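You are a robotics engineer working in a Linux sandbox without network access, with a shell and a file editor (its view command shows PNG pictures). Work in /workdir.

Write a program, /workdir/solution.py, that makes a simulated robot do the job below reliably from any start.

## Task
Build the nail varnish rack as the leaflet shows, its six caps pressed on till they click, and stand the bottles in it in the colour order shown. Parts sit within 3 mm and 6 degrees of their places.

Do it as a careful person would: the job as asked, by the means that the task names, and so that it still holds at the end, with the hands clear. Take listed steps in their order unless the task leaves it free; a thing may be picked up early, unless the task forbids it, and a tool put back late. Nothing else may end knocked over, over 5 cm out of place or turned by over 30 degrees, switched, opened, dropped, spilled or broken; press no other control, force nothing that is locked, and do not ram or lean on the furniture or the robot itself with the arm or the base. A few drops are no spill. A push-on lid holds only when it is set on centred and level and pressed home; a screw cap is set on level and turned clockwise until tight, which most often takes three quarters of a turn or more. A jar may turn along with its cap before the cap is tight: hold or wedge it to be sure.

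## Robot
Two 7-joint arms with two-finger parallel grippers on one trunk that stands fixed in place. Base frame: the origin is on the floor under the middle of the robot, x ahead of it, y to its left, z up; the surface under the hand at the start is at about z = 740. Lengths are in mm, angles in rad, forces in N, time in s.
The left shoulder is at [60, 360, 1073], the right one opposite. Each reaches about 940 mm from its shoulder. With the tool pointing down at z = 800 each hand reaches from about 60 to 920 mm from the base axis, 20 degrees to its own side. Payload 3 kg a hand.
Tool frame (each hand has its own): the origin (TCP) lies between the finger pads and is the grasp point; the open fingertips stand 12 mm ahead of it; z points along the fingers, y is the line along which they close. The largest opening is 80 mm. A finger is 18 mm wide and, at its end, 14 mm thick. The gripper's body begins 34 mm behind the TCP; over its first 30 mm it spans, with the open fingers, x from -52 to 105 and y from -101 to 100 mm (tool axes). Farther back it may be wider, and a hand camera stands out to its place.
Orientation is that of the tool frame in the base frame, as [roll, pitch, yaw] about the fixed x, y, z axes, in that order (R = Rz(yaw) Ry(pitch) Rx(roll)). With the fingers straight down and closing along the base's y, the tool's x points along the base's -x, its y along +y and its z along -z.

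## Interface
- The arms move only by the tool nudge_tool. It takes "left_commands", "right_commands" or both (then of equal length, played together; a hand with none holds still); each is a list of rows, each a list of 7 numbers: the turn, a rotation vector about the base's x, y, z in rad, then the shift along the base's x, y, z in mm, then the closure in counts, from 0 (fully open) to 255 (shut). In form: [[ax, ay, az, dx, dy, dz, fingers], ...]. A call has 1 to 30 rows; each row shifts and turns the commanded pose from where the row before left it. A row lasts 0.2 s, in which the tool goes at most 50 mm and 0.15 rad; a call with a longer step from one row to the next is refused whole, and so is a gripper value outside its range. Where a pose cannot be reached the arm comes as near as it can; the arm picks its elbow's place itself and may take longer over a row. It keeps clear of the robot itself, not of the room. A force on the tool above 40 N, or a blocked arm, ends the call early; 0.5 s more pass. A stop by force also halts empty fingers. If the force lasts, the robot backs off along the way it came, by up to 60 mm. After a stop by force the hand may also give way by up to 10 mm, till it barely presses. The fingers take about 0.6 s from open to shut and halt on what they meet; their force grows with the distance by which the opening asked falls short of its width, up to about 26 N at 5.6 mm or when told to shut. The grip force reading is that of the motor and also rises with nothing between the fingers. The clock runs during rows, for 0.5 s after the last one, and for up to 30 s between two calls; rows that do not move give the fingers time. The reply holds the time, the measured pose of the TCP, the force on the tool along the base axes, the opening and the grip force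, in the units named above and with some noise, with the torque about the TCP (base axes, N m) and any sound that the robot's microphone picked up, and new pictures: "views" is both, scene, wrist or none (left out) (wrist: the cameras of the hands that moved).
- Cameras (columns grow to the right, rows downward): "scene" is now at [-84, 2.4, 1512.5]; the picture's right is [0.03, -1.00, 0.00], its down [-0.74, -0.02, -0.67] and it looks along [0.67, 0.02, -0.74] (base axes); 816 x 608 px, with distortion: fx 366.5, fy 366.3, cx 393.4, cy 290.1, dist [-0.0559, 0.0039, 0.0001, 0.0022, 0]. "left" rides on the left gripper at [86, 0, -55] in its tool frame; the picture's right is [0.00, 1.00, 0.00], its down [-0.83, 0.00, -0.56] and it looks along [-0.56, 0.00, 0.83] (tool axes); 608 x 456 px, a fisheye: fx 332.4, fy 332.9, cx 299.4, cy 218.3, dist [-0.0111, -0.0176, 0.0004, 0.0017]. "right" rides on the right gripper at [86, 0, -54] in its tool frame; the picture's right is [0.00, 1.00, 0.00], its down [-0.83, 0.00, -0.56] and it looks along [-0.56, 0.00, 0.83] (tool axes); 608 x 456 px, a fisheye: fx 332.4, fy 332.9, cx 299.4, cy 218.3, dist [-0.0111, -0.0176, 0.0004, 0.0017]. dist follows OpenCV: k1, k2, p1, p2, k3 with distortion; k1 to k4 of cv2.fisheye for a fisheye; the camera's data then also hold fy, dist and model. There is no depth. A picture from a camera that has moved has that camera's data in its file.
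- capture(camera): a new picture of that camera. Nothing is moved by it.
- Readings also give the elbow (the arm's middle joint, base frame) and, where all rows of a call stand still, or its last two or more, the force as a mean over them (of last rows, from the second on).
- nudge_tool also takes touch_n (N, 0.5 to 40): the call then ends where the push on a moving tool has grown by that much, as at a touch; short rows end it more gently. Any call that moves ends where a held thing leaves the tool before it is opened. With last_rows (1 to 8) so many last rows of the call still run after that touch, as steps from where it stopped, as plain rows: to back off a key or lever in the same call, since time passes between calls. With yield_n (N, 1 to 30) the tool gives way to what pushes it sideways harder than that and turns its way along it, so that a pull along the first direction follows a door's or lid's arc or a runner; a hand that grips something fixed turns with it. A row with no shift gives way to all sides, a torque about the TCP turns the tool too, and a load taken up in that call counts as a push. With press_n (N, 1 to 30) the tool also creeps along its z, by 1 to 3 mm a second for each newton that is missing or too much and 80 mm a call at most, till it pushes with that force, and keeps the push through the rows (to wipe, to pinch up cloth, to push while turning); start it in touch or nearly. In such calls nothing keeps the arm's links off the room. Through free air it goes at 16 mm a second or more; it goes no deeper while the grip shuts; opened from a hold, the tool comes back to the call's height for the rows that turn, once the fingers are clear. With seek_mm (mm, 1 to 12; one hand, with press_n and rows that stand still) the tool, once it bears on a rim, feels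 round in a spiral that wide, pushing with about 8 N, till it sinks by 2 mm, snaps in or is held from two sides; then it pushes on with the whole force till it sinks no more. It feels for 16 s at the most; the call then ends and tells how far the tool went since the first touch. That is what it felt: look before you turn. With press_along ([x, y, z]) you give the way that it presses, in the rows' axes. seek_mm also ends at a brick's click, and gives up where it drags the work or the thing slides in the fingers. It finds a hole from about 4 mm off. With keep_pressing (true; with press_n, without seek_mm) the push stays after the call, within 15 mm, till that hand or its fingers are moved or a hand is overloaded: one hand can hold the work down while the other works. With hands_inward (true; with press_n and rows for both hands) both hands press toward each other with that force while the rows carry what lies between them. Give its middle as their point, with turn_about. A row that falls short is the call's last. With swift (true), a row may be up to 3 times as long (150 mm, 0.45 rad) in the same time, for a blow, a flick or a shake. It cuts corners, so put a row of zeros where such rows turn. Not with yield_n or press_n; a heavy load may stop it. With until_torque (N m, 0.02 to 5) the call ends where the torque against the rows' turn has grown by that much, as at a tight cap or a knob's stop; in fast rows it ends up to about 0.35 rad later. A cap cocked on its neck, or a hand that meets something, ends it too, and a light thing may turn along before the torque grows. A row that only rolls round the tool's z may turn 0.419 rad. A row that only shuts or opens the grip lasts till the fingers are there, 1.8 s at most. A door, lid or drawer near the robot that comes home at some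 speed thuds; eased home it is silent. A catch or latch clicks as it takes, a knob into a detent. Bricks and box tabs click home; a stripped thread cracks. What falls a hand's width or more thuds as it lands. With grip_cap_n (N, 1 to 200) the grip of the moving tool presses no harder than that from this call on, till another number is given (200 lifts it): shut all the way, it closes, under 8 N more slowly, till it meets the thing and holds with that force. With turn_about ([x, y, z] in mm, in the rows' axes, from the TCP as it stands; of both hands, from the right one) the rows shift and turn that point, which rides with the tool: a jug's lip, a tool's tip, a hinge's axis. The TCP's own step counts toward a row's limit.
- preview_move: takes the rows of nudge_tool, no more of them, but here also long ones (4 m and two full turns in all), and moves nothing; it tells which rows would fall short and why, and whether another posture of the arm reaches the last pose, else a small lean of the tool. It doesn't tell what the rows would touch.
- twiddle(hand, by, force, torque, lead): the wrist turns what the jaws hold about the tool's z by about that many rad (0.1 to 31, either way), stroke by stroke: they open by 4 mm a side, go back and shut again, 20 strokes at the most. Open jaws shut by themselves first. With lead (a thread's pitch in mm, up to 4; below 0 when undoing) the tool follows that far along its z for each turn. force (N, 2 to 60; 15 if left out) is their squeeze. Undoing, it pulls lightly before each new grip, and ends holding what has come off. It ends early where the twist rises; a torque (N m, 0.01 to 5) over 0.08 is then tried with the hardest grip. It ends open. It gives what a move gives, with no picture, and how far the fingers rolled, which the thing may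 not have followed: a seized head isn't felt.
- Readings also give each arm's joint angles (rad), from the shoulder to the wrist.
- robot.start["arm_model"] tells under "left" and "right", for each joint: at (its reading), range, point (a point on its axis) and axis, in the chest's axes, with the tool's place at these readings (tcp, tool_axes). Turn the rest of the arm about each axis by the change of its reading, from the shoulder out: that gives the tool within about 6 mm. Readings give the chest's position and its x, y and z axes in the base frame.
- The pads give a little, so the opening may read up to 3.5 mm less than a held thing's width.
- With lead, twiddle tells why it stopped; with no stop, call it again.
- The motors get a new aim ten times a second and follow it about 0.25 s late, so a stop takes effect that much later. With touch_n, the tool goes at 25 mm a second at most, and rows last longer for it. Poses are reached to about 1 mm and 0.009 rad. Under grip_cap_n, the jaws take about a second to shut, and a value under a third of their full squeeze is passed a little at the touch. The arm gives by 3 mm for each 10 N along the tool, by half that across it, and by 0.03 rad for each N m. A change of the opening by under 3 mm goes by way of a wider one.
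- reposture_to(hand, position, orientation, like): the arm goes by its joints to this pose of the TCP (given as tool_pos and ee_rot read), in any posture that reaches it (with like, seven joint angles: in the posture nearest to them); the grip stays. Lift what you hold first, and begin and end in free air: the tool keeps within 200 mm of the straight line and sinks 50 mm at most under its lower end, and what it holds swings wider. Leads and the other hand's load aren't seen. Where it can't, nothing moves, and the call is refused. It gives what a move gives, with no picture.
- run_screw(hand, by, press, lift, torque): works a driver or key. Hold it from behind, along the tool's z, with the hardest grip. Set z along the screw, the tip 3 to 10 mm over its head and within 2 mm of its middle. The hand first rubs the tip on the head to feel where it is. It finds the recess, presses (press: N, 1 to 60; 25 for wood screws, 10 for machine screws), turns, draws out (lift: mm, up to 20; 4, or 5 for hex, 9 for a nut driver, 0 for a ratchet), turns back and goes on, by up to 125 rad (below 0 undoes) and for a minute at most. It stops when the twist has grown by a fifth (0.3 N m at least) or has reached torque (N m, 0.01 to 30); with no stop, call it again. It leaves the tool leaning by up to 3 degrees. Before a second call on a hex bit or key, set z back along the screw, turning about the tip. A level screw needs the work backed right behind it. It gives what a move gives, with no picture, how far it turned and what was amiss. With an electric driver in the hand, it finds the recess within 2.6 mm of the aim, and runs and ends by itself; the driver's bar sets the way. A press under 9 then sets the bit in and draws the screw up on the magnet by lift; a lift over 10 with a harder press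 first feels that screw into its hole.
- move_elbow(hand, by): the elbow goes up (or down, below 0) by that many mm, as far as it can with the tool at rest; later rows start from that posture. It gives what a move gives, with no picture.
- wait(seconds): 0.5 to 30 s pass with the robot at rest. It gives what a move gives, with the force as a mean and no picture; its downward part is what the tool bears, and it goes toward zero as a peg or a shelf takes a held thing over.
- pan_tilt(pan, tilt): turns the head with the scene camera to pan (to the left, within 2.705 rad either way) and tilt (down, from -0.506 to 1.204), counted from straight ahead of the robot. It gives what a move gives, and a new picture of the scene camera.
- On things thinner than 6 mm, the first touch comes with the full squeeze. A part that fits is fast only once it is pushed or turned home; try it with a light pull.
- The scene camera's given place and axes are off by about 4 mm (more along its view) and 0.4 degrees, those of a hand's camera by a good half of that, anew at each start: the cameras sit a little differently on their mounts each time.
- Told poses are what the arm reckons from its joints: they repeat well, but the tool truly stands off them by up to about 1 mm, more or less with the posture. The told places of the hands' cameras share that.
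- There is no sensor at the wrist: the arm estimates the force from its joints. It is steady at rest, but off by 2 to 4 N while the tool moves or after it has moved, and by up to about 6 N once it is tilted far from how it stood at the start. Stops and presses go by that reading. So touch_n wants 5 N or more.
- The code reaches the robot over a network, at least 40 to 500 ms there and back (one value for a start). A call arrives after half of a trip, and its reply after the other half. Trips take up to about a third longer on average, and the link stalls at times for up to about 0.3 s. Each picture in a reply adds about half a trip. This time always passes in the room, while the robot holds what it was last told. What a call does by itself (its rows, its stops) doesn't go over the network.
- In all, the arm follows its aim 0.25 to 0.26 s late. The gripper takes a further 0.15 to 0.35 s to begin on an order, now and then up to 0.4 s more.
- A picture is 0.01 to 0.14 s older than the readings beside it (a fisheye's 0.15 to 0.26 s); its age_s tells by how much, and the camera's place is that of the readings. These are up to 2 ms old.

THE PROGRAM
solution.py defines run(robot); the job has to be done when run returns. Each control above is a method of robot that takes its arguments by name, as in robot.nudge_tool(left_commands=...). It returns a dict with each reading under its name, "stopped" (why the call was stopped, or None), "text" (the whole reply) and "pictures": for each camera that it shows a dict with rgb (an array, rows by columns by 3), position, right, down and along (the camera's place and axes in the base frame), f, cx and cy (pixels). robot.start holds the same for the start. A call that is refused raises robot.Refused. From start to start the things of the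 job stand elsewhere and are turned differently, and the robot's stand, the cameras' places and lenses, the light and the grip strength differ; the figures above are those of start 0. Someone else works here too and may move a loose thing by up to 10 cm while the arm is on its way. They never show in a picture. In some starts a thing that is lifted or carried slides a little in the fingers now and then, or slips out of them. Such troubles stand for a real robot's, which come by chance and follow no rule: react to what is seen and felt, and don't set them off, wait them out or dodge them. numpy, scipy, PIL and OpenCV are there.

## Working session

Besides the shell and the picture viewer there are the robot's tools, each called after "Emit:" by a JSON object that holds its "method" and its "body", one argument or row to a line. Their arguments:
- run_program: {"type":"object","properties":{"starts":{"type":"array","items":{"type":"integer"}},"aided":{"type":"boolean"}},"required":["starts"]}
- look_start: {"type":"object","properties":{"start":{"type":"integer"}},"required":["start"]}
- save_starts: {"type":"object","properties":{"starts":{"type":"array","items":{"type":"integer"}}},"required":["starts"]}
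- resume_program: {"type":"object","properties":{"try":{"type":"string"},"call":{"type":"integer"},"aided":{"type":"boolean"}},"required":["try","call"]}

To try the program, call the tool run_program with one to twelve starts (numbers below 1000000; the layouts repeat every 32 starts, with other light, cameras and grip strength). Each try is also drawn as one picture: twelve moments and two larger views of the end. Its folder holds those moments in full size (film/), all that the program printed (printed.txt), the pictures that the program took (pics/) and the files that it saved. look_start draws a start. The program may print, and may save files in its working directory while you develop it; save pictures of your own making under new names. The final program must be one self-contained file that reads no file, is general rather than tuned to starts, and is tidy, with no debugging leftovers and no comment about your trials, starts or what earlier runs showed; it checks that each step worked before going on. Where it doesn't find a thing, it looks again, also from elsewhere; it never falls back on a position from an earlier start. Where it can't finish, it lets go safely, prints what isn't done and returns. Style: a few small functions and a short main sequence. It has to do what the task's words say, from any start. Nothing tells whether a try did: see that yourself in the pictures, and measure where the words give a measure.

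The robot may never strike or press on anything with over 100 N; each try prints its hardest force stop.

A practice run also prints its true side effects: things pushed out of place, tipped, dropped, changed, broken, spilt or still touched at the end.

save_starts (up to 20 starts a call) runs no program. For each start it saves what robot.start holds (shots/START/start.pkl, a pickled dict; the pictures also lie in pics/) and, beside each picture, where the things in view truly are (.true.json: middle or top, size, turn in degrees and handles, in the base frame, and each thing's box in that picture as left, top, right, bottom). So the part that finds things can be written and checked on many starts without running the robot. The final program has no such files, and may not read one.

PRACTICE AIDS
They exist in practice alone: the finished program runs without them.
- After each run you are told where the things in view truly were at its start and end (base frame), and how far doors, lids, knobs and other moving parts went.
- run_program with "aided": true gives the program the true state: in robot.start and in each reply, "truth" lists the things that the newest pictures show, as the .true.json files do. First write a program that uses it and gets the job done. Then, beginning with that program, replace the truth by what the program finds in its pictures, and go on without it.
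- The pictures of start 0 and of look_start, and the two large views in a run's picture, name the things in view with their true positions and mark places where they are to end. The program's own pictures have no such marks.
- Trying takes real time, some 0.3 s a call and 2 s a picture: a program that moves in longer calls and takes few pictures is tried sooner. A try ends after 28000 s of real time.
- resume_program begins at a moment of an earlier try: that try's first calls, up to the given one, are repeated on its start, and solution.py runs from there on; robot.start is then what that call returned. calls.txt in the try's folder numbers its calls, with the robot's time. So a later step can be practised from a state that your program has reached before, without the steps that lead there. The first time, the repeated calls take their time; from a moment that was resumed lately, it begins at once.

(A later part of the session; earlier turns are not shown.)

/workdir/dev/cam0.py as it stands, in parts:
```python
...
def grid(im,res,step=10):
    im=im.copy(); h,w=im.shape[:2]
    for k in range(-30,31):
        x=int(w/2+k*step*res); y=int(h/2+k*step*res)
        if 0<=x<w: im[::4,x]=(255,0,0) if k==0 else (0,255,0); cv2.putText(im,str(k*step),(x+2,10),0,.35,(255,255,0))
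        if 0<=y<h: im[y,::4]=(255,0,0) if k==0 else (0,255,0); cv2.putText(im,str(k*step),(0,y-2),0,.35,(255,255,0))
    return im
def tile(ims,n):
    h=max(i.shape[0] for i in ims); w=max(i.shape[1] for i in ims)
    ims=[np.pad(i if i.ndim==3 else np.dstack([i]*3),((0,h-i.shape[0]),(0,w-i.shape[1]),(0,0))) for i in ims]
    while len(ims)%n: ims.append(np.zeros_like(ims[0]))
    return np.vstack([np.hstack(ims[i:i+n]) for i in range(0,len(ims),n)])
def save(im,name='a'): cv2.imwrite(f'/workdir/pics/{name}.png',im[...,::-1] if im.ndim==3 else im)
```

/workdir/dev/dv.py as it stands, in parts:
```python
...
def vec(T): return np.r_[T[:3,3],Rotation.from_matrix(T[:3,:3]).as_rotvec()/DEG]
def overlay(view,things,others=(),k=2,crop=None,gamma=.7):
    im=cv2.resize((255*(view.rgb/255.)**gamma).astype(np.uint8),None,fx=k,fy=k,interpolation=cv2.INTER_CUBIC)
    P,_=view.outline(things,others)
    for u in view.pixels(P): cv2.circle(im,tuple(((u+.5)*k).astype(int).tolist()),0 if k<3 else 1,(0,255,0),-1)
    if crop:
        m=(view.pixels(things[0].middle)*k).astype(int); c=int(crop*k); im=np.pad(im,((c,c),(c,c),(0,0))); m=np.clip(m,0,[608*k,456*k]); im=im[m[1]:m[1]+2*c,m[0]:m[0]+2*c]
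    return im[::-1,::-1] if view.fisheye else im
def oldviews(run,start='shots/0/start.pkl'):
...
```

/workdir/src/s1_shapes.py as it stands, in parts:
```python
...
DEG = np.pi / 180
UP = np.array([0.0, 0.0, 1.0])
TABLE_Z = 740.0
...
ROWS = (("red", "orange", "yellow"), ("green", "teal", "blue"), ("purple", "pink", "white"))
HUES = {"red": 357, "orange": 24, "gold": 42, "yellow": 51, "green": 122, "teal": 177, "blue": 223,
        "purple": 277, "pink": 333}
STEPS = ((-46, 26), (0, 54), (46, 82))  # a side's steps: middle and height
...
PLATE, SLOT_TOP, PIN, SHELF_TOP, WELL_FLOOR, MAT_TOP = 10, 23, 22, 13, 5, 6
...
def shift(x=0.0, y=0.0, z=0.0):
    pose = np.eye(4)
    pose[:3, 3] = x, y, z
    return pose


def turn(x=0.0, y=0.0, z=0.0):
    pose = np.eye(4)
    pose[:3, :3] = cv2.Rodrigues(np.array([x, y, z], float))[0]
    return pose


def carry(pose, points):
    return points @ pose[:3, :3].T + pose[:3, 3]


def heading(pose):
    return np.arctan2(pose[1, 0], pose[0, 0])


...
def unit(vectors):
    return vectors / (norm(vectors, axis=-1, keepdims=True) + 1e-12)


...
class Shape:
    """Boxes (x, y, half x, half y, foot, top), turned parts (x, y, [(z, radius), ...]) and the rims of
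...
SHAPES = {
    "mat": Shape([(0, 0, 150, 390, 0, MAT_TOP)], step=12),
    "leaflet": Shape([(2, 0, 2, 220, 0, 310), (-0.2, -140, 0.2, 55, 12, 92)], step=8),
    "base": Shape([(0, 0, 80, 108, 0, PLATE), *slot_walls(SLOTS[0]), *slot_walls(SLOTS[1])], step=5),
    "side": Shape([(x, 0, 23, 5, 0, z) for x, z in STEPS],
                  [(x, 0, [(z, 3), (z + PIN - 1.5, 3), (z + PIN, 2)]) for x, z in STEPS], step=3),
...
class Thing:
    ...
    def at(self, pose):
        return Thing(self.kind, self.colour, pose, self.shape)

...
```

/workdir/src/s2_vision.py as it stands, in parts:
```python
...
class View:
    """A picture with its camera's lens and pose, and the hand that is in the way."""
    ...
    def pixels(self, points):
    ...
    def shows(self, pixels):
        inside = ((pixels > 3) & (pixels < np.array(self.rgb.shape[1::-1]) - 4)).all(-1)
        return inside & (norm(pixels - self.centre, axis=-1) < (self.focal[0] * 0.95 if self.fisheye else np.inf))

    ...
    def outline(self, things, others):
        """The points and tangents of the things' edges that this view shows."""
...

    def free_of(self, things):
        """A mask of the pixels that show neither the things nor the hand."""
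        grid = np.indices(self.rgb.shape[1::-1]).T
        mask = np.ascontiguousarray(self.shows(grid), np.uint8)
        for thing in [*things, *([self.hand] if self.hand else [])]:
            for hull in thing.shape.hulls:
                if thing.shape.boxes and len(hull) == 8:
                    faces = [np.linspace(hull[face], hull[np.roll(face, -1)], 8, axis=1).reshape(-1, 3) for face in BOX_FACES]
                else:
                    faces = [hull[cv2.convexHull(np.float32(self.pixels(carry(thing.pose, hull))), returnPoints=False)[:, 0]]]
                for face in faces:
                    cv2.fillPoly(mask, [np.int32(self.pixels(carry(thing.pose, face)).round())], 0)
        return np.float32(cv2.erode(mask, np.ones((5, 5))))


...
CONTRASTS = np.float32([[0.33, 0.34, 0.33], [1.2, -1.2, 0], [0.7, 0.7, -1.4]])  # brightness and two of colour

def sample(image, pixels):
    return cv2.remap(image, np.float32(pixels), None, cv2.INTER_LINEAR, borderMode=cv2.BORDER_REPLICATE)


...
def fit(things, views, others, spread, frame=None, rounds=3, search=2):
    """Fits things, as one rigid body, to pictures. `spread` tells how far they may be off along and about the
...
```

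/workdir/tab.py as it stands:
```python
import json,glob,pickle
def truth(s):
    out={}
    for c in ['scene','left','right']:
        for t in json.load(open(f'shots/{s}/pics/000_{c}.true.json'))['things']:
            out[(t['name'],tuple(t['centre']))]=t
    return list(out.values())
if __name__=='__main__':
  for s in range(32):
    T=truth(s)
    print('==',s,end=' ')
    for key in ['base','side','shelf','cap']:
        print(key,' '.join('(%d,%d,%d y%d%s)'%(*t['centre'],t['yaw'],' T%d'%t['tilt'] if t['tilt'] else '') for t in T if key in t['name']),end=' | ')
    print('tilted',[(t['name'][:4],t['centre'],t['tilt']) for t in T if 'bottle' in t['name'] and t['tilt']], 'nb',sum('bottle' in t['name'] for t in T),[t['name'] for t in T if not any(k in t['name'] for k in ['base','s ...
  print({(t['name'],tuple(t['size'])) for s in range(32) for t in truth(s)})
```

```bash
cd /workdir && python3 tab.py | cut -c1-520; nproc; free -g
```

```text
== 0 base (688,75,757 y-90) | side (688,-78,798 y-90) (688,-124,798 y-90) | shelf (516,330,752 y58 T5) (540,101,752 y-86) (720,335,752 y-90) | cap (715,574,747 y163) | tilted [('teal', [452.0, -67.0, 755.0], 90)] nb 9 []
== 1 base (648,-85,757 y167) | side (688,-228,798 y-90) (688,-274,798 y-90) | shelf (512,267,752 y-96 T9) (638,185,752 y-90) (425,-33,746 y79) | cap (685,392,747 y-174) | tilted [] nb 9 []
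== 2 base (688,-75,757 y-90) | side (688,-228,798 y-90) (688,-274,798 y-90) | shelf (507,-141,751 y89 T10) (536,273,752 y52) (720,185,752 y-90) | cap (785,191,753 y177) | tilted [] nb 9 []
== 3 base (521,-27,757 y119) | side (688,-178,798 y-90) (688,-224,798 y-90) | shelf (544,260,752 y-71) (655,273,752 y-94) (720,235,752 y-90) | cap (803,421,747 y-4) | tilted [('blue', [445.0, -214.0, 755.0], 90)] nb 9 []
== 4 base (688,125,757 y-90) | side (688,-28,798 y-90) (688,-74,798 y-90) | shelf (484,208,751 y2 T2) (638,385,752 y-90) (720,385,752 y-90) | cap (805,562,747 y-109) | tilted [('oran', [455.0, -99.0, 755.0], 90), ('purp', [553.0, -325.0, 755.0], 90)] nb 9 []
== 5 base (688,75,757 y-90) | side (688,-78,798 y-90) (688,-124,798 y-90) | shelf (517,54,752 y57 T5) (638,335,752 y-90) (723,322,752 y-104) | cap (676,533,747 y-20) | tilted [('whit', [505.0, -384.0, 755.0], 90)] nb 9 []
== 6 base (662,28,757 y125) | side (688,-128,798 y-90) (688,-174,798 y-90) | shelf (556,285,752 y-90) (393,143,746 y-62) (720,285,752 y-90) | cap (826,270,750 y171 T27) | tilted [('purp', [792.0, -435.0, 755.0], 90)] nb 9 []
== 7 base (612,54,757 y93) | side (688,-78,798 y-90) (688,-124,798 y-90) | shelf (556,335,752 y-90) (405,265,746 y40) (702,372,752 y134) | cap (762,184,753 y59) | tilted [('oran', [682.0, -379.0, 755.0], 90)] nb 9 []
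== 8 base (472,-102,756 y-98 T2) | side (688,-228,798 y-90) (688,-274,798 y-90) | shelf (717,377,746 y-172) (699,-34,752 y-117) (731,193,752 y-96) | cap (609,95,753 y-126) | tilted [('yell', [457.0, -300.0, 755.0], 90), ('purp', [888.0, -315.0, 755.0], 90)] nb 9 []
== 9 base (688,125,757 y-90) | side (688,-28,798 y-90) (688,-74,798 y-90) | shelf (415,398,746 y-87) (634,479,752 y-84) (720,385,752 y-90) | cap (775,592,747 y-173) | tilted [] nb 9 []
== 10 base (688,25,757 y-90) | side (688,-128,798 y-90) (688,-174,798 y-90) | shelf (521,108,752 y-113) (607,374,752 y-110) (720,285,752 y-90) | cap (729,421,748 y-8 T86) | tilted [] nb 9 []
== 11 base (688,-75,757 y-90) | side (688,-228,798 y-90) (688,-274,798 y-90) | shelf (547,-37,752 y82) (631,221,752 y-91) (720,185,752 y-90) | cap (662,87,753 y129) | tilted [] nb 9 []
== 12 base (681,148,757 y95) | side (683,-34,798 y-90) (683,-80,798 y-90) | shelf (455,384,746 y77) (636,380,752 y-90) (718,379,752 y-90) | cap (646,524,747 y107) | tilted [] nb 9 []
== 13 base (688,125,757 y-90) | side (688,-28,798 y-90) (688,-74,798 y-90) | shelf (429,396,746 y-85) (547,392,752 y-84) (720,385,752 y-90) | cap (812,215,753 y-78) | tilted [('yell', [591.0, -338.0, 755.0], 90), ('gree', [879.0, -77.0, 755.0], 90), ('whit', [441.0, -38.0, 755.0], 90)] nb 9 []
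== 14 base (688,25,757 y-90) | side (688,-128,798 y-90) (688,-174,798 y-90) | shelf (482,139,751 y48 T3) (638,285,752 y-90) (720,285,752 y-90) | cap (747,520,747 y73) | tilted [('yell', [886.0, -187.0, 755.0], 90), ('blue', [889.0, -136.0, 755.0], 90)] nb 9 []
== 15 base (694,39,757 y-89) | side (697,-114,798 y-89) (698,-160,798 y-89) | shelf (518,355,752 y24 T3) (433,153,746 y68) (721,300,752 y-89) | cap (646,482,747 y-175) | tilted [('teal', [884.0, -228.0, 755.0], 90)] nb 9 []
== 16 base (783,60,757 y-91) | side (738,-78,798 y-90) (738,-124,798 y-90) | shelf (543,350,751 y-131 T3) (688,335,752 y-90) (770,335,752 y-90) | cap (831,540,747 y44) | tilted [] nb 9 []
== 17 base (520,-55,757 y9) | side (688,-228,798 y-90) (688,-274,798 y-90) | shelf (503,266,752 y-32 T3) (638,185,752 y-90) (720,185,752 y-90) | cap (533,127,753 y-94) | tilted [] nb 9 []
== 18 base (598,-63,757 y159) | side (688,-228,798 y-90) (688,-274,798 y-90) | shelf (556,185,752 y-90) (627,207,752 y-90) (720,185,752 y-90) | cap (732,327,747 y175) | tilted [('red ', [674.0, -538.0, 755.0], 90), ('teal', [447.0, -403.0, 755.0], 90), ('purp', [455.0, -340.0, 755.0], 90), ('pink', [454.0, -281.0, 755.0], 90)] nb 9 []
== 19 base (756,-51,757 y-9) | side (738,-178,798 y-90) (738,-224,798 y-90) | shelf (548,301,752 y-10 T3) (448,55,746 y105) (770,235,752 y-90) | cap (854,82,753 y-111) | tilted [('teal', [512.0, -186.0, 755.0], 90)] nb 9 []
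== 20 base (688,-75,757 y-90) | side (688,-228,798 y-90) (688,-274,798 y-90) | shelf (475,32,751 y-45 T3) (638,185,752 y-90) (720,185,752 y-90) | cap (755,320,747 y-14) | tilted [('gree', [872.0, -375.0, 755.0], 90)] nb 9 []
== 21 base (730,57,757 y95) | side (738,-78,798 y-90) (738,-124,798 y-90) | shelf (549,330,752 y-160 T3) (688,335,752 y-90) (770,335,752 y-90) | cap (739,479,747 y-100) | tilted [('whit', [938.0, -166.0, 755.0], 90)] nb 9 []
== 22 base (688,75,757 y-90) | side (688,-78,798 y-90) (688,-124,798 y-90) | shelf (496,209,751 y127 T3) (570,421,752 y-68) (720,335,752 y-90) | cap (777,540,747 y-179) | tilted [] nb 9 []
== 23 base (688,-75,757 y-90) | side (688,-228,798 y-90) (688,-274,798 y-90) | shelf (464,176,750 y9 T2) (619,186,752 y95) (720,185,752 y-90) | cap (780,258,753 y49) | tilted [('red ', [888.0, -177.0, 755.0], 90), ('gree', [445.0, -114.0, 755.0], 90), ('pink', [893.0, -241.0, 755.0], 90)] nb 9 []
== 24 base (828,36,757 y-3 T3) | side (688,-78,798 y-90) (688,-124,798 y-90) | shelf (521,219,752 y99) (638,335,752 y-90) (714,362,752 y-95) | cap (590,232,753 y81) | tilted [] nb 9 []
== 25 base (853,-11,756 y-3 T2) | side (688,-128,798 y-90) (688,-174,798 y-90) | shelf (491,272,751 y171 T3) (638,285,752 y-90) (650,67,752 y64) | cap (808,427,747 y169) | tilted [('yell', [880.0, -306.0, 755.0], 90), ('teal', [459.0, -350.0, 755.0], 90), ('purp', [457.0, -37.0, 755.0], 90)] nb 9 []
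== 26 base (653,-161,757 y-87) | side (688,-328,798 y-90) (688,-374,798 y-90) | shelf (556,85,752 y-90) (414,30,746 y136) (720,85,752 y-90) | cap (627,-21,753 y-81) | tilted [('yell', [455.0, -199.0, 755.0], 90), ('purp', [454.0, -472.0, 755.0], 90), ('pink', [874.0, -392.0, 755.0], 90)] nb 9 []
== 27 base (688,25,757 y-90) | side (688,-128,798 y-90) (688,-174,798 y-90) | shelf (454,60,746 y66) (566,312,752 y110) (720,285,752 y-90) | cap (671,289,753 y109) | tilted [('yell', [690.0, -438.0, 755.0], 90), ('gree', [879.0, 46.0, 755.0], 90), ('whit', [881.0, -169.0, 755.0], 90)] nb 9 []
== 28 base (580,17,757 y98) | side (688,-128,798 y-90) (688,-174,798 y-90) | shelf (483,178,751 y-176 T2) (638,285,752 y-90) (720,285,752 y-90) | cap (540,288,753 y51) | tilted [] nb 9 []
== 29 base (464,-10,756 y9 T2) | side (690,-85,798 y-89) (691,-131,798 y-89) | shelf (554,438,752 y99) (630,326,752 y-89) (712,328,752 y-89) | cap (790,167,753 y112) | tilted [('oran', [885.0, -8.0, 755.0], 90), ('teal', [461.0, -245.0, 755.0], 90)] nb 9 []
== 30 base (688,-25,757 y-90) | side (688,-178,798 y-90) (688,-224,798 y-90) | shelf (551,266,752 y-79) (638,235,752 y-90) (728,345,752 y-84) | cap (593,106,753 y-52) | tilted [] nb 9 []
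== 31 base (688,-75,757 y-90) | side (688,-228,798 y-90) (688,-274,798 y-90) | shelf (507,252,751 y106 T6) (642,153,752 y-94) (720,185,752 y-90) | cap (578,49,753 y-67) | tilted [] nb 9 []
{('red varnish bottle', (30.0, 30.0, 76.0)), ('pink varnish bottle', (30.0, 30.0, 76.0)), ('teal varnish bottle', (30.0, 30.0, 76.0)), ('blue varnish bottle', (30.0, 30.0, 76.0)), ('white varnish bottle', (30.0, 30.0, 76.0)), ('stepped rack side', (10.0, 138.0, 104.0)), ('gold end cap', (16.0, 16.0, 14.0)), ('purple varnish bottle', (30.0, 30.0, 76.0)), ('rack shelf', (206.0, 44.0, 13.0)), ('orange varnish bottle', (30.0, 30.0, 76.0)), ('yellow varnish bottle', (30.0, 30.0, 76.0)), ('green varnish bottle', (30.0, 3
2
               total        used        free      shared  buff/cache   available
Mem:               3           0           3           0           0           3
Swap:              0           0           0
```

```bash
cd /workdir && cat > t.py <<'E'
exec(open('dev/dv.py').read())
V=oldviews('008_start55','runs/008_start55/start.pkl')
S=pickle.load(open('runs/008_start55/shots.pkl','rb'))
print([s.get('hand') for s in S])
ims=[v.rgb[::-1,::-1] for v in V]
ims.append(cv2.resize(S[-1]['rgb'],(608,456)))
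save(tile(ims,3))
E
python3 t.py
```

```text
['right', 'left', 'right', 'left', 'right', 'left', 'right', 'left', 'scene']
```

View /workdir/pics/a.png

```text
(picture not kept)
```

```bash
cd /workdir && cat > t.py <<'E'
exec(open('dev/dv.py').read())
ims=[]
for s in (33,38,40,42,45,50,55,57):
    V=oldviews(f'008_start{s}',f'runs/008_start{s}/start.pkl'); T=truth(s%32)
    sd=max((t['centre'] for t in T if 'side' in t['name']),key=lambda c:c[1]); m=np.array([sd[0]-13,sd[1]+153,740])
    G=np.array([(x,y,0) for x in range(-400,170,10) for y in range(-600,600,10)])
    onmat=(abs(G[:,0])<150)&(abs(G[:,1])<390)
    out={}
    for k in (0,1):
        tab=[];mat=[]
        for v in V[k::2]:
            u=v.pixels(G+m); ok=v.shows(u)&(u[:,1]<300); c=sample(v.rgb,u[None])[0]
            tab.append(c[ok&~onmat]); mat.append(c[ok&onmat])
        w=np.median(np.vstack(tab),0); mt=np.median(np.vstack(mat),0)
        print(s,k,'table',w,'mat/table',mt/w)
        for v in V[k::2]:
            hsv=cv2.cvtColor(np.float32(v.rgb/w),cv2.COLOR_RGB2HSV)
            for t in T:
                if 'bottle' in t['name'] and not t['tilt']: p=np.array(t['centre'])-(0,0,12)
                elif 'cap' in t['name']: p=np.array(t['centre'])
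                else: continue
                u=v.pixels(p)
                if v.shows(u) and u[1]<290:
                    r=5 if 'bottle' in t['name'] else 3
                    q=hsv[int(u[1])-r:int(u[1])+r+1,int(u[0])-r:int(u[0])+r+1].reshape(-1,3); q=q[q[:,2]>.3]
                    if len(q)>9: out.setdefault(t['name'][:4],[]).append(np.median(np.c_[(q[:,0]+10)%360-10,q[:,1:]],0))
    print('  ',' '.join('%s h%d..%d s%.2f..%.2f v%.1f'%(k,*np.percentile(np.array(a)[:,0],[0,100]),*np.percentile(np.array(a)[:,1],[0,100]),np.median(np.array(a)[:,2])) for k,a in sorted(out.items())))
    ims.append(cv2.resize(V[0].rgb[::-1,::-1],None,fx=.66,fy=.66,interpolation=cv2.INTER_AREA))
save(tile(ims,4))
E
python3 t.py
```

```text
33 0 table [118. 109. 100.] mat/table [0.81 0.72 0.57]
33 1 table [162. 153. 140.] mat/table [0.64 0.57 0.46]
   blue h226..242 s0.64..0.93 v0.6 gold h43..43 s0.82..0.86 v0.6 gree h107..109 s0.88..0.89 v0.5 oran h22..27 s0.57..0.96 v0.5 pink h325..339 s0.44..0.61 v1.0 purp h273..279 s0.84..0.92 v0.7 red  h-3..-3 s0.82..0.82 v0.8 teal h180..182 s0.52..0.91 v0.9 whit h25..220 s0.02..0.06 v1.2 yell h48..51 s0.90..0.96 v1.1
38 0 table [111. 103.  86.] mat/table [0.79 0.71 0.52]
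38 1 table [168. 159. 138.] mat/table [0.63 0.59 0.47]
   blue h226..228 s0.91..0.93 v1.0 gold h43..45 s0.95..0.99 v0.5 gree h107..111 s0.83..0.86 v0.6 oran h27..29 s0.95..0.97 v1.0 pink h325..325 s0.47..0.47 v1.0 red  h1..3 s0.93..0.97 v0.7 teal h178..184 s0.83..0.91 v0.9 whit h38..174 s0.08..0.13 v0.7 yell h44..52 s0.39..0.97 v1.1
40 0 table [106.  99.  87.] mat/table [0.92 0.82 0.67]
40 1 table [170. 165. 152.] mat/table [0.68 0.64 0.53]
   blue h228..234 s0.80..0.93 v0.6 gold h43..44 s0.78..0.98 v0.8 gree h111..116 s0.82..0.86 v0.7 oran h26..28 s0.91..0.97 v1.2 pink h322..334 s0.44..0.58 v1.0 red  h-6..0 s0.93..0.94 v1.0 teal h180..180 s0.90..0.90 v0.6 whit h225..240 s0.03..0.08 v1.2
42 0 table [109. 104.  95.] mat/table [0.79 0.69 0.55]
42 1 table [186. 185. 177.] mat/table [0.61 0.56 0.46]
   blue h224..225 s0.90..0.95 v0.8 gold h43..44 s0.75..0.84 v0.8 gree h113..118 s0.82..0.85 v0.7 oran h26..28 s0.93..0.97 v1.1 pink h336..336 s0.58..0.58 v0.9 purp h274..280 s0.88..0.89 v0.5 red  h-6..-2 s0.90..0.95 v0.7 teal h180..182 s0.90..0.91 v0.8 whit h35..43 s0.05..0.08 v0.6 yell h48..50 s0.78..0.96 v0.7
45 0 table [122. 120. 108.] mat/table [0.77 0.69 0.55]
45 1 table [183. 176. 164.] mat/table [0.65 0.61 0.53]
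   blue h223..225 s0.92..0.93 v1.0 gold h43..44 s0.87..0.97 v0.7 oran h25..27 s0.88..0.95 v0.7 pink h332..332 s0.56..0.59 v0.8 purp h278..278 s0.83..0.83 v0.6 red  h-6..4 s0.89..0.91 v0.8 teal h178..183 s0.88..0.91 v0.9
50 0 table [132. 126. 117.] mat/table [0.85 0.77 0.63]
50 1 table [195. 187. 177.] mat/table [0.61 0.56 0.47]
   blue h225..226 s0.85..0.89 v0.8 gold h43..44 s0.88..0.95 v0.6 gree h107..116 s0.77..0.86 v0.6 oran h26..43 s0.06..0.97 v1.0 whit h32..32 s0.20..0.20 v0.3 yell h49..49 s0.89..0.89 v0.8
55 0 table [141. 130. 114.] mat/table [0.81 0.72 0.57]
55 1 table [151. 147. 135.] mat/table [0.6  0.54 0.44]
   blue h227..229 s0.82..0.89 v0.7 gold h43..44 s0.94..1.00 v0.6 oran h26..26 s0.85..0.85 v1.4 purp h274..279 s0.81..0.89 v0.6 teal h181..182 s0.57..0.91 v0.8 yell h47..50 s0.87..0.93 v0.7
57 0 table [113. 110. 104.] mat/table [0.88 0.8  0.65]
57 1 table [200.  188.  173.5] mat/table [0.69 0.64 0.55]
   blue h225..225 s0.86..0.91 v0.8 gold h43..44 s0.90..0.94 v0.6 gree h107..107 s0.84..0.84 v0.7 oran h26..28 s0.93..0.94 v1.0 red  h-5..0 s0.90..0.92 v0.9 whit h41..214 s0.04..0.59 v1.0
```

View /workdir/pics/a.png

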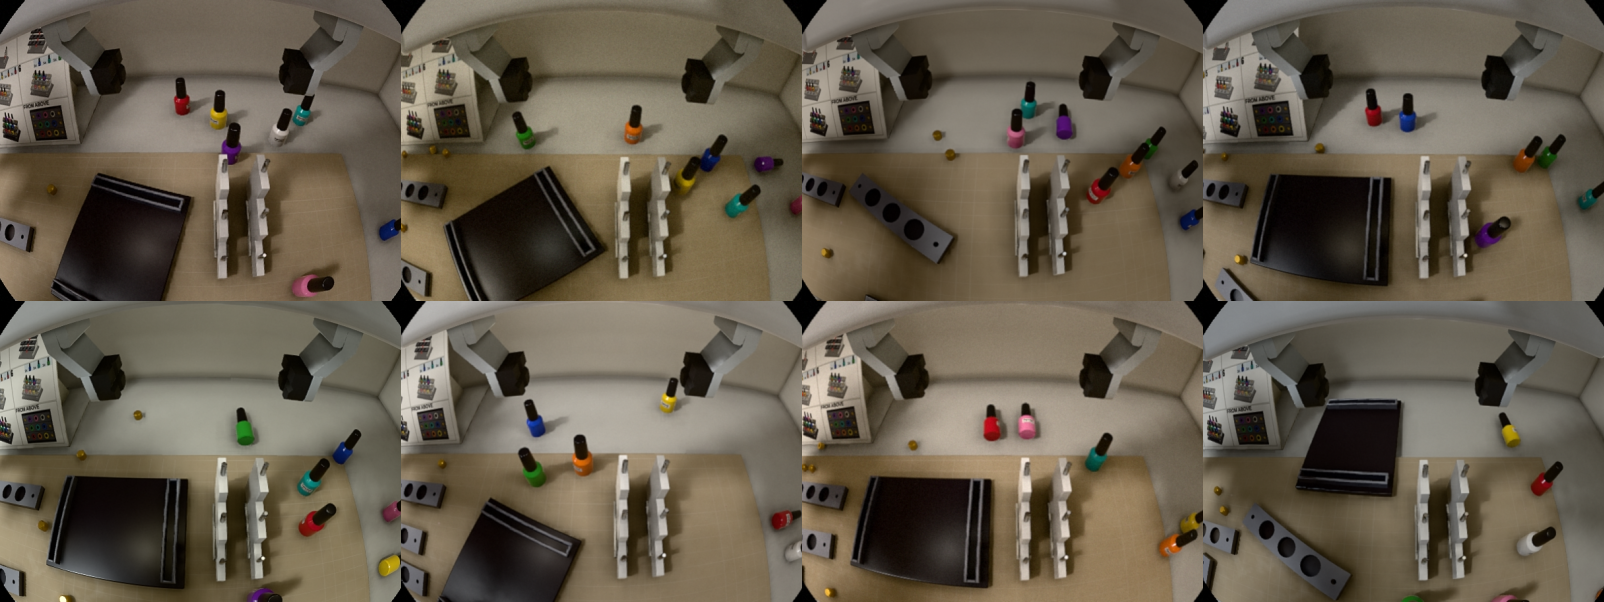

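```bash
cd /workdir && python3 - <<'E'
import re
s=open('src/s1_shapes.py').read()
s=s.replace('''Shape([(2, 0, 2, 220, 0, 310), (-0.2, -140, 0.2, 55, 12, 92)], step=8)''','''Shape([(0.2, 0, 0.2, 210, 0, 296), (-0.2, -132.5, 0.2, 46.5, 10, 78)], step=8)''')
s=s.replace('''HUES = {"red": 357, "orange": 24, "gold": 42, "yellow": 51, "green": 122, "teal": 177, "blue": 223,
        "purple": 277, "pink": 333}''','''HUES = {"red": 358, "orange": 26, "gold": 43, "yellow": 50, "green": 112, "teal": 181, "blue": 226,
        "purple": 277, "pink": 330}''')
open('src/s1_shapes.py','w').write(s)
s=open('src/s2_vision.py').read()
s=s.replace('''    def free_of(self, things):''','''    def likeness(self, colour):
        """How much each pixel looks like the colour, from 0 to 1."""
        rgb = cv2.GaussianBlur(np.float32(self.rgb), (0, 0), 0.7) + 1
        grey = rgb[::4, ::4].reshape(-1, 3)
        grey = grey[(grey.min(1) > 0.72 * grey.max(1)) & (grey.max(1) > 40)]
        hue, saturation, value = cv2.split(cv2.cvtColor(rgb / np.median(grey, axis=0), cv2.COLOR_RGB2HSV))
        if colour == "black":
            return ramp(value, 0.45, 0.25) * ramp(value * saturation, 0.2, 0.1)
        if colour == "white":
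            return ramp(value, 0.35, 0.9) * ramp(saturation, 0.3, 0.15)
        vivid = ramp(saturation, 0.25, 0.4) if colour == "pink" else ramp(saturation, 0.55, 0.75)
        return vivid * ramp(value, 0.1, 0.2) * ramp(abs((hue - HUES[colour] + 180) % 360 - 180), *(
            (11, 5) if 20 < HUES[colour] < 60 else (18, 10)))

    def free_of(self, things):''')
s=s.replace('''def sample(image, pixels):''','''def ramp(values, nothing, full):
    return np.clip((values - nothing) / (full - nothing), 0, 1)


def sample(image, pixels):''')
open('src/s2_vision.py','w').write(s)
E
cat > src/s3_find.py <<'E'
# ---------------------------------------------------------------- finding things

CELL = 3.0  # of the maps of the table


def resting(kind, *rotation):
    """The pose of a turned thing that rests with its middle over the origin."""
    shape, pose = SHAPES[kind], turn(*rotation)
    return shift(*-carry(pose, shape.middle)[:2], -carry(pose, shape.corners)[:, 2].min()) @ pose


RESTS = {kind: [resting(kind)] for kind in SHAPES}
RESTS["bottle"] += [resting("bottle", 0, np.pi / 2)]
RESTS["cap"] += [resting("cap", 0, np.pi / 2), resting("cap", 0, np.pi)]
RESTS["side"] += [resting("side", np.pi / 2), resting("side", -np.pi / 2)]


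def ground(mat, points):
    """The height of the mat or the table under points."""
    return TABLE_Z + MAT_TOP * (abs(carry(inv(mat.pose), points)) < mat.shape.high)[..., :2].all(-1)


def slack(mat, thing, sideways, about):
    """How far a loose thing's pose may be off; across the mat's edge it may lean too."""
    corners = carry(thing.pose, thing.shape.corners)
    leaning = np.ptp(ground(mat, corners + 3 * unit(corners - thing.middle))) > 0
    return (sideways, sideways, 3, 3, 3, about) if leaning else (sideways, sideways, 0.3, 0.1, 0.1, about)


def nearest_views(views, thing, count=4):
    showing = [view for view in views if view.shows(view.pixels(thing.middle))]
    return sorted(showing, key=lambda view: norm(view.eye - thing.middle))[:count]


class Search:
    """Looks for things in an area of the table, in those parts of some pictures that nothing known explains."""

    def __init__(self, views, known, low, high):
        self.views, self.known = views, list(known)
        self.masks = [view.free_of(known) for view in views]
        self.grid = np.dstack(np.meshgrid(*(np.arange(a, b, CELL) for a, b in zip(low, high)), 0.0, indexing="ij"))
        self.places, self.colours = {}, {}

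    def claim(self, thing):
        self.known.append(thing)
        self.masks = [mask * view.free_of([thing]) for mask, view in zip(self.masks, self.views)]

    def chart(self, what, z):
        """A map of a colour at height z, or of the edges there as complex numbers that tell their direction."""
        total, weights = 0, 0.02
        for view, mask in zip(self.views, self.masks):
            if (view, z) not in self.places:
                self.places[view, z] = np.float32(view.pixels(self.grid + z * UP))
            if (view, what) not in self.colours:
                self.colours[view, what] = np.float32(view.rgb) @ CONTRASTS.T if what == "edges" else view.likeness(what)
            flat = sample(self.colours[view, what], self.places[view, z])
            if what == "edges":
                flat = ((cv2.Sobel(flat, -1, 0, 1) + 1j * cv2.Sobel(flat, -1, 1, 0)) ** 2).sum(-1)
                flat = -flat / (abs(flat) + 40 ** 2)
            weight = sample(mask, self.places[view, z]) / np.float32(1 + (norm((self.grid - view.eye)[..., :2], axis=-1) / (view.eye[2] - z)) ** 4)
            total, weights = total + weight * flat, weights + weight
        return total / weights

    def peaks(self, marks, rest, step, count):
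        """The poses, with their scores, in which a resting thing's marks (map, points, values) match best."""
        best, headings = np.full(self.grid.shape[:2], -1.0), np.zeros(self.grid.shape[:2])
        for angle in np.arange(0, 2 * np.pi - 1e-6, step):
            score = 0
            for chart, points, values in marks:
                cells = np.rint(carry(turn(z=angle), points)[:, :2] / CELL).astype(int)
                size = abs(cells).max() + 3
                kernel = np.zeros((2 * size + 1,) * 2, complex)
                np.add.at(kernel, tuple(cells.T + size), values * (np.exp(2j * angle) if np.iscomplexobj(chart) else 1))
                for part in (np.real, np.imag)[:1 + np.iscomplexobj(chart)]:
                    score += cv2.filter2D(np.float32(part(chart)), -1, cv2.GaussianBlur(np.float32(part(kernel)), (0, 0), 1),
                                          borderType=cv2.BORDER_CONSTANT)
            headings[score > best], best = angle, np.maximum(best, score)
        for _ in range(count):
            cell = np.unravel_index(np.argmax(best), best.shape)
            yield best[cell], shift(*self.grid[cell]) @ turn(z=headings[cell]) @ rest
            best[norm(self.grid - self.grid[cell], axis=-1) < 14] = -1

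    def by_edges(self, kind, rest, count=3):
        eye = View({"rgb": np.zeros((99, 99, 3)), "f": 100, "cx": 50, "cy": 50}, shift(z=1e4) @ turn(x=np.pi))
        points, tangents = eye.outline([Thing(kind, pose=rest)], [])
        heights, marks = (points[:, 2] + 4) // 28, []
        keep = points[:, 2] > 3
        for height in np.unique(heights[keep]):
            here = keep & (heights == height)
            if here.sum() > 8:
                marks.append((self.chart("edges", TABLE_Z + 4 + np.median(points[here, 2]).round()), points[here],
                              (tangents[here, 0] + 1j * tangents[here, 1]) ** 2 / keep.sum()))
        return list(self.peaks(marks, rest, 5 * DEG, count))

    def by_colours(self, kind, colour, rest, count=3):
        marks = []
        for what, z, radius in ((colour, 7, 4),) if kind == "cap" else ((colour, 17, 9), ("black", 50, 3), ("black", 65, 3)):
            middle = carry(rest, z * UP)
            ring = [middle + radius * turn(z=angle)[:3, 0] for angle in np.arange(8) * np.pi / 4]
            marks.append((self.chart(what, TABLE_Z + 3 + middle[2].round()), np.array(ring), (0.25 if what == "black" else 0.5) / 8))
        return list(self.peaks(marks, rest, 2 * np.pi if rest[2, 2] > 0.9 else 15 * DEG, count))
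E
cat > t.py <<'E'
exec(open('dev/dv.py').read())
def matof(T):
    sd=max((t['centre'] for t in T if 'side' in t['name']),key=lambda c:c[1]); return np.array([sd[0]-13,sd[1]+153,740])
for s in list(range(0,32,3))+[33,38,40,42,45,50,55,57]:
    p=pickle.load(open(f'shots/{s}/start.pkl','rb'))['pictures']['scene'] if s<32 else pickle.load(open(f'runs/008_start{s}/shots.pkl','rb'))[-1]
    v=View(p); t0=time.time()
    S=Search([v],[],(350,-750),(1050,750))
    c=S.by_edges('mat',RESTS['mat'][0],2)
    m=Thing('mat',pose=shift(z=740)@c[0][1]); mv,sh=fit([m],[v],[],(6,6,.1,.05,.05,2)); 
    print(s,[round(a,2) for a,_ in c],(mv@m.pose)[:3,3]-matof(truth(s%32)),round(heading(mv@m.pose)/DEG,1),round(sh,2),round(time.time()-t0,1))
E
python3 t.py
```

```text
0 [np.float64(0.56), np.float64(0.44)] [-22.34  -6.91  -0.01] 0.1 0.63 1.9
3 [np.float64(0.32), np.float64(0.27)] [-9.9  -7.64 -0.02] -0.1 0.48 1.9
6 [np.float64(0.44), np.float64(0.42)] [-20.68  -7.42   0.  ] -0.2 0.63 2.0
9 [np.float64(0.42), np.float64(0.33)] [-10.74  -6.53  -0.02] -0.3 0.65 1.8
12 [np.float64(0.57), np.float64(0.46)] [ -6.09 -11.97  -0.04] -0.5 0.75 1.9
15 [np.float64(0.56), np.float64(0.44)] [-3.07 -6.46  0.02] 0.7 0.81 1.9
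18 [np.float64(0.52), np.float64(0.45)] [-5.88 11.68 -0.02] -0.3 0.59 2.0
21 [np.float64(0.5), np.float64(0.37)] [-7.35  2.2   0.01] 1.0 0.78 2.0
24 [np.float64(0.43), np.float64(0.36)] [-15.14  -7.55  -0.01] 0.5 0.53 1.9
27 [np.float64(0.57), np.float64(0.45)] [-11.45   5.99  -0.03] -0.4 0.75 1.9
30 [np.float64(0.53), np.float64(0.45)] [-7.43 -1.01  0.02] 0.2 0.74 1.9
33 [np.float64(0.54), np.float64(0.41)] [-11.93  -5.22  -0.01] 0.2 0.78 1.9
38 [np.float64(0.55), np.float64(0.43)] [ 0.68  0.19 -0.02] -0.1 0.81 1.9
40 [np.float64(0.48), np.float64(0.37)] [-6.25 -4.57 -0.04] 0.2 0.71 1.9
42 [np.float64(0.53), np.float64(0.4)] [10.32  4.17  0.03] -0.4 0.64 1.9
45 [np.float64(0.63), np.float64(0.48)] [-9.44 -4.04 -0.01] -0.0 0.8 1.8
50 [np.float64(0.6), np.float64(0.43)] [-0.91  0.53  0.04] 0.0 0.71 1.8
55 [np.float64(0.56), np.float64(0.43)] [1.35 6.35 0.03] -0.3 0.72 1.7
57 [np.float64(0.45), np.float64(0.34)] [-0.81  2.4  -0.01] -0.1 0.66 1.5
```

```bash
cd /workdir && cat >> src/s3_find.py <<'E'

    def find(self, kind, colour, count, mat):
        """Up to so many things of a kind, each fitted to the pictures."""
        found = []
        for _ in range(count):
            guesses = []
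            for rest in RESTS[kind][:1 if kind == "cap" else None]:
                if kind != "side" or max((score for score, _ in guesses), default=0) < 0.45:
                    guesses += self.by_colours(kind, colour, rest) if colour else self.by_edges(kind, rest)
            top, fitted = max(score for score, _ in guesses), []
            for score, pose in guesses:
                if score > 0.85 * top:
                    thing = Thing(kind, colour, shift(z=ground(mat, pose[:3, 3]) if mat else TABLE_Z) @ pose)
                    thing.views = nearest_views(self.views, thing) if mat else self.views
                    move, share = fit([thing], thing.views, self.known, slack(mat, thing, 3, 4) if mat else (4, 4, 0.1, 0.02, 0.02, 2))
                    thing.pose = move @ thing.pose
                    thing.note = (round(score, 2), round(share, 2), len(fitted), round(sorted(s for s, _ in guesses)[-2], 2))  # DEV
                    fitted.append((score + share, thing))
            score, thing = max(fitted, key=lambda pair: pair[0], default=(0, None))
            if score < 0.5:
                break
            self.claim(thing)
            found.append(thing)
        return found


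def find_leaflet(views, mat):
    """The leaflet leans behind the mat's left half."""
    fitted = []
    for y in range(250, 430, 25):
        leaflet = Thing("leaflet", pose=mat.pose @ shift(180, y, 5) @ turn(y=0.5))
        move, share = fit([leaflet], views, [], (8, 12, 0.5, 0.1, 0.3, 2), rounds=2)
        fitted.append((share, leaflet.at(move @ leaflet.pose)))
    return max(fitted, key=lambda pair: pair[0])[1]
E
cat >> dev/dv.py <<'E'
def compare(t,T):
    c=[q for q in T if t.kind in q['name'] and (t.kind!='bottle' or t.colour in q['name'])]
    if not c: return ''
    q=min(c,key=lambda q:norm(q['centre']-t.middle)); d=t.middle-q['centre']
    if t.kind=='cap' and norm(d)>12: return 'at %s'%t.middle.round()
    tilt=np.arccos(np.clip(t.pose[2,2],-1,1))/DEG
    dy='' if t.colour else ' yaw%+.1f'%((heading(t.pose)/DEG-q['yaw']-90+90)%180-90 if t.kind!='side' else (heading(t.pose)/DEG-q['yaw']-90+180)%360-180)
    return '%s%s tilt%+.0f'%(d.round(1),dy,tilt-q['tilt'])+(' !!!!' if norm(d)>4 or abs(tilt-q['tilt'])>6 else '')
E
cat > t.py <<'E'
exec(open('dev/dv.py').read())
for s in map(int,sys.argv[1:]):
    V=oldviews(f'008_start{s}',f'runs/008_start{s}/start.pkl'); T=truth(s%32); t0=time.time()
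    sd=max((t['centre'] for t in T if 'side' in t['name']),key=lambda c:c[1]); m=np.array([sd[0]-13,sd[1]+153,740])
    mat,=Search(V,[],m[:2]-(200,450),m[:2]+(200,450)).find('mat','',1,None)
    if abs(heading(mat.pose))>2: mat.pose=mat.pose@turn(z=np.pi)
    print(s,'mat',mat.pose[:3,3]-m,np.array(mat.note),round(time.time()-t0))
    lf=find_leaflet(V[:4],mat); print('leaf',vec(inv(mat.pose)@lf.pose),round(time.time()-t0))
    S=Search(V,[lf],m[:2]-(415,650),m[:2]+(360,640)); A=[]
    for kind,colour,n in [('base','',1),('shelf','',4),('side','',3)]+[('bottle',c,1) for r in ROWS for c in r]+[('bottle','white',1),('cap','gold',7)]:
        for t in S.find(kind,colour,n,mat): print('  ',t,np.array(t.note),compare(t,T),round(time.time()-t0)); A.append(t)
    save(tile([overlay(v,A+[lf,mat],k=1) for v in V[:6]],3))
E
python3 t.py 55
```

```text
55 mat [-9.87 -5.27 -0.1 ] [0.67 0.53 0.   0.51] 2
leaf [185.71 357.51   5.3    0.11  29.12  -1.12] 3
   base [0.6  0.49 0.   0.48] [-0.5 -0.8 -2.6] yaw-0.2 tilt+0 5
   shelf [0.7  0.64 0.   0.69] [-0.7 -0.6 -0.5] yaw+0.1 tilt+0 14
   shelf [0.69 0.58 0.   0.6 ] [-0.6 -0.5 -0.2] yaw+0.5 tilt+0 14
   shelf [0.6  0.63 0.   0.38] [-0.5 -0.6 -2.2] yaw-0.5 tilt+0 14
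   shelf [0.24 0.34 0.   0.23] [  62.  -542.7    3.2] yaw+80.7 tilt+8 !!!! 14
   side [0.46 0.55 0.   0.44] [-1.9 -1.2 -0.2] yaw-0.1 tilt+0 30
   side [0.45 0.55 0.   0.44] [-1.4 -1.4 -0.6] yaw-0.2 tilt+0 30
   side [0.44 0.22 0.   0.43] [-212.2  756.2   -6. ] yaw-171.1 tilt+0 !!!! 30
   red bottle [0.8  0.52 0.   0.66] [-1.5 -2.5 -1.2] tilt+0 32
   orange bottle [0.66 0.59 0.   0.45] [-2.5 -1.3 -0.5] tilt+0 33
   yellow bottle [0.78 0.58 0.   0.53] [-3.  -1.7 -0.8] tilt+0 35
   green bottle [0.76 0.5  0.   0.59] [-2.2 -1.5 -1.3] tilt-0 36
   teal bottle [0.72 0.59 0.   0.59] [-2.2 -1.2 -0.3] tilt+0 38
   blue bottle [0.76 0.51 0.   0.5 ] [-2.3 -1.1 -0.5] tilt+0 39
   purple bottle [0.75 0.54 0.   0.44] [-1.6 -1.4 -0.9] tilt+0 40
   pink bottle [0.74 0.55 0.   0.61] [-3.  -3.  -0.6] tilt+0 !!!! 42
   white bottle [0.86 0.29 5.   0.86] [-161.9  805.4  -29. ] tilt+90 !!!! 44
   white bottle [0.85 0.23 5.   0.86] [120.8 795.7 -29.1] tilt+90 !!!! 46
   gold cap [0.46 0.58 2.   0.46] [-1.  -0.2 -0.2] tilt+0 49
   gold cap [0.45 0.56 2.   0.46] at [777. 222. 752.] 49
   gold cap [0.46 0.47 1.   0.46] at [546.  75. 753.] 49
   gold cap [0.47 0.27 0.   0.44] at [ 723. -247.  753.] 49
   gold cap [0.4  0.29 1.   0.4 ] at [ 681. -258.  753.] 49
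   gold cap [0.45 0.28 0.   0.39] at [ 702. -260.  753.] 49
   gold cap [0.35 0.43 2.   0.35] at [842. 231. 747.] 49
```

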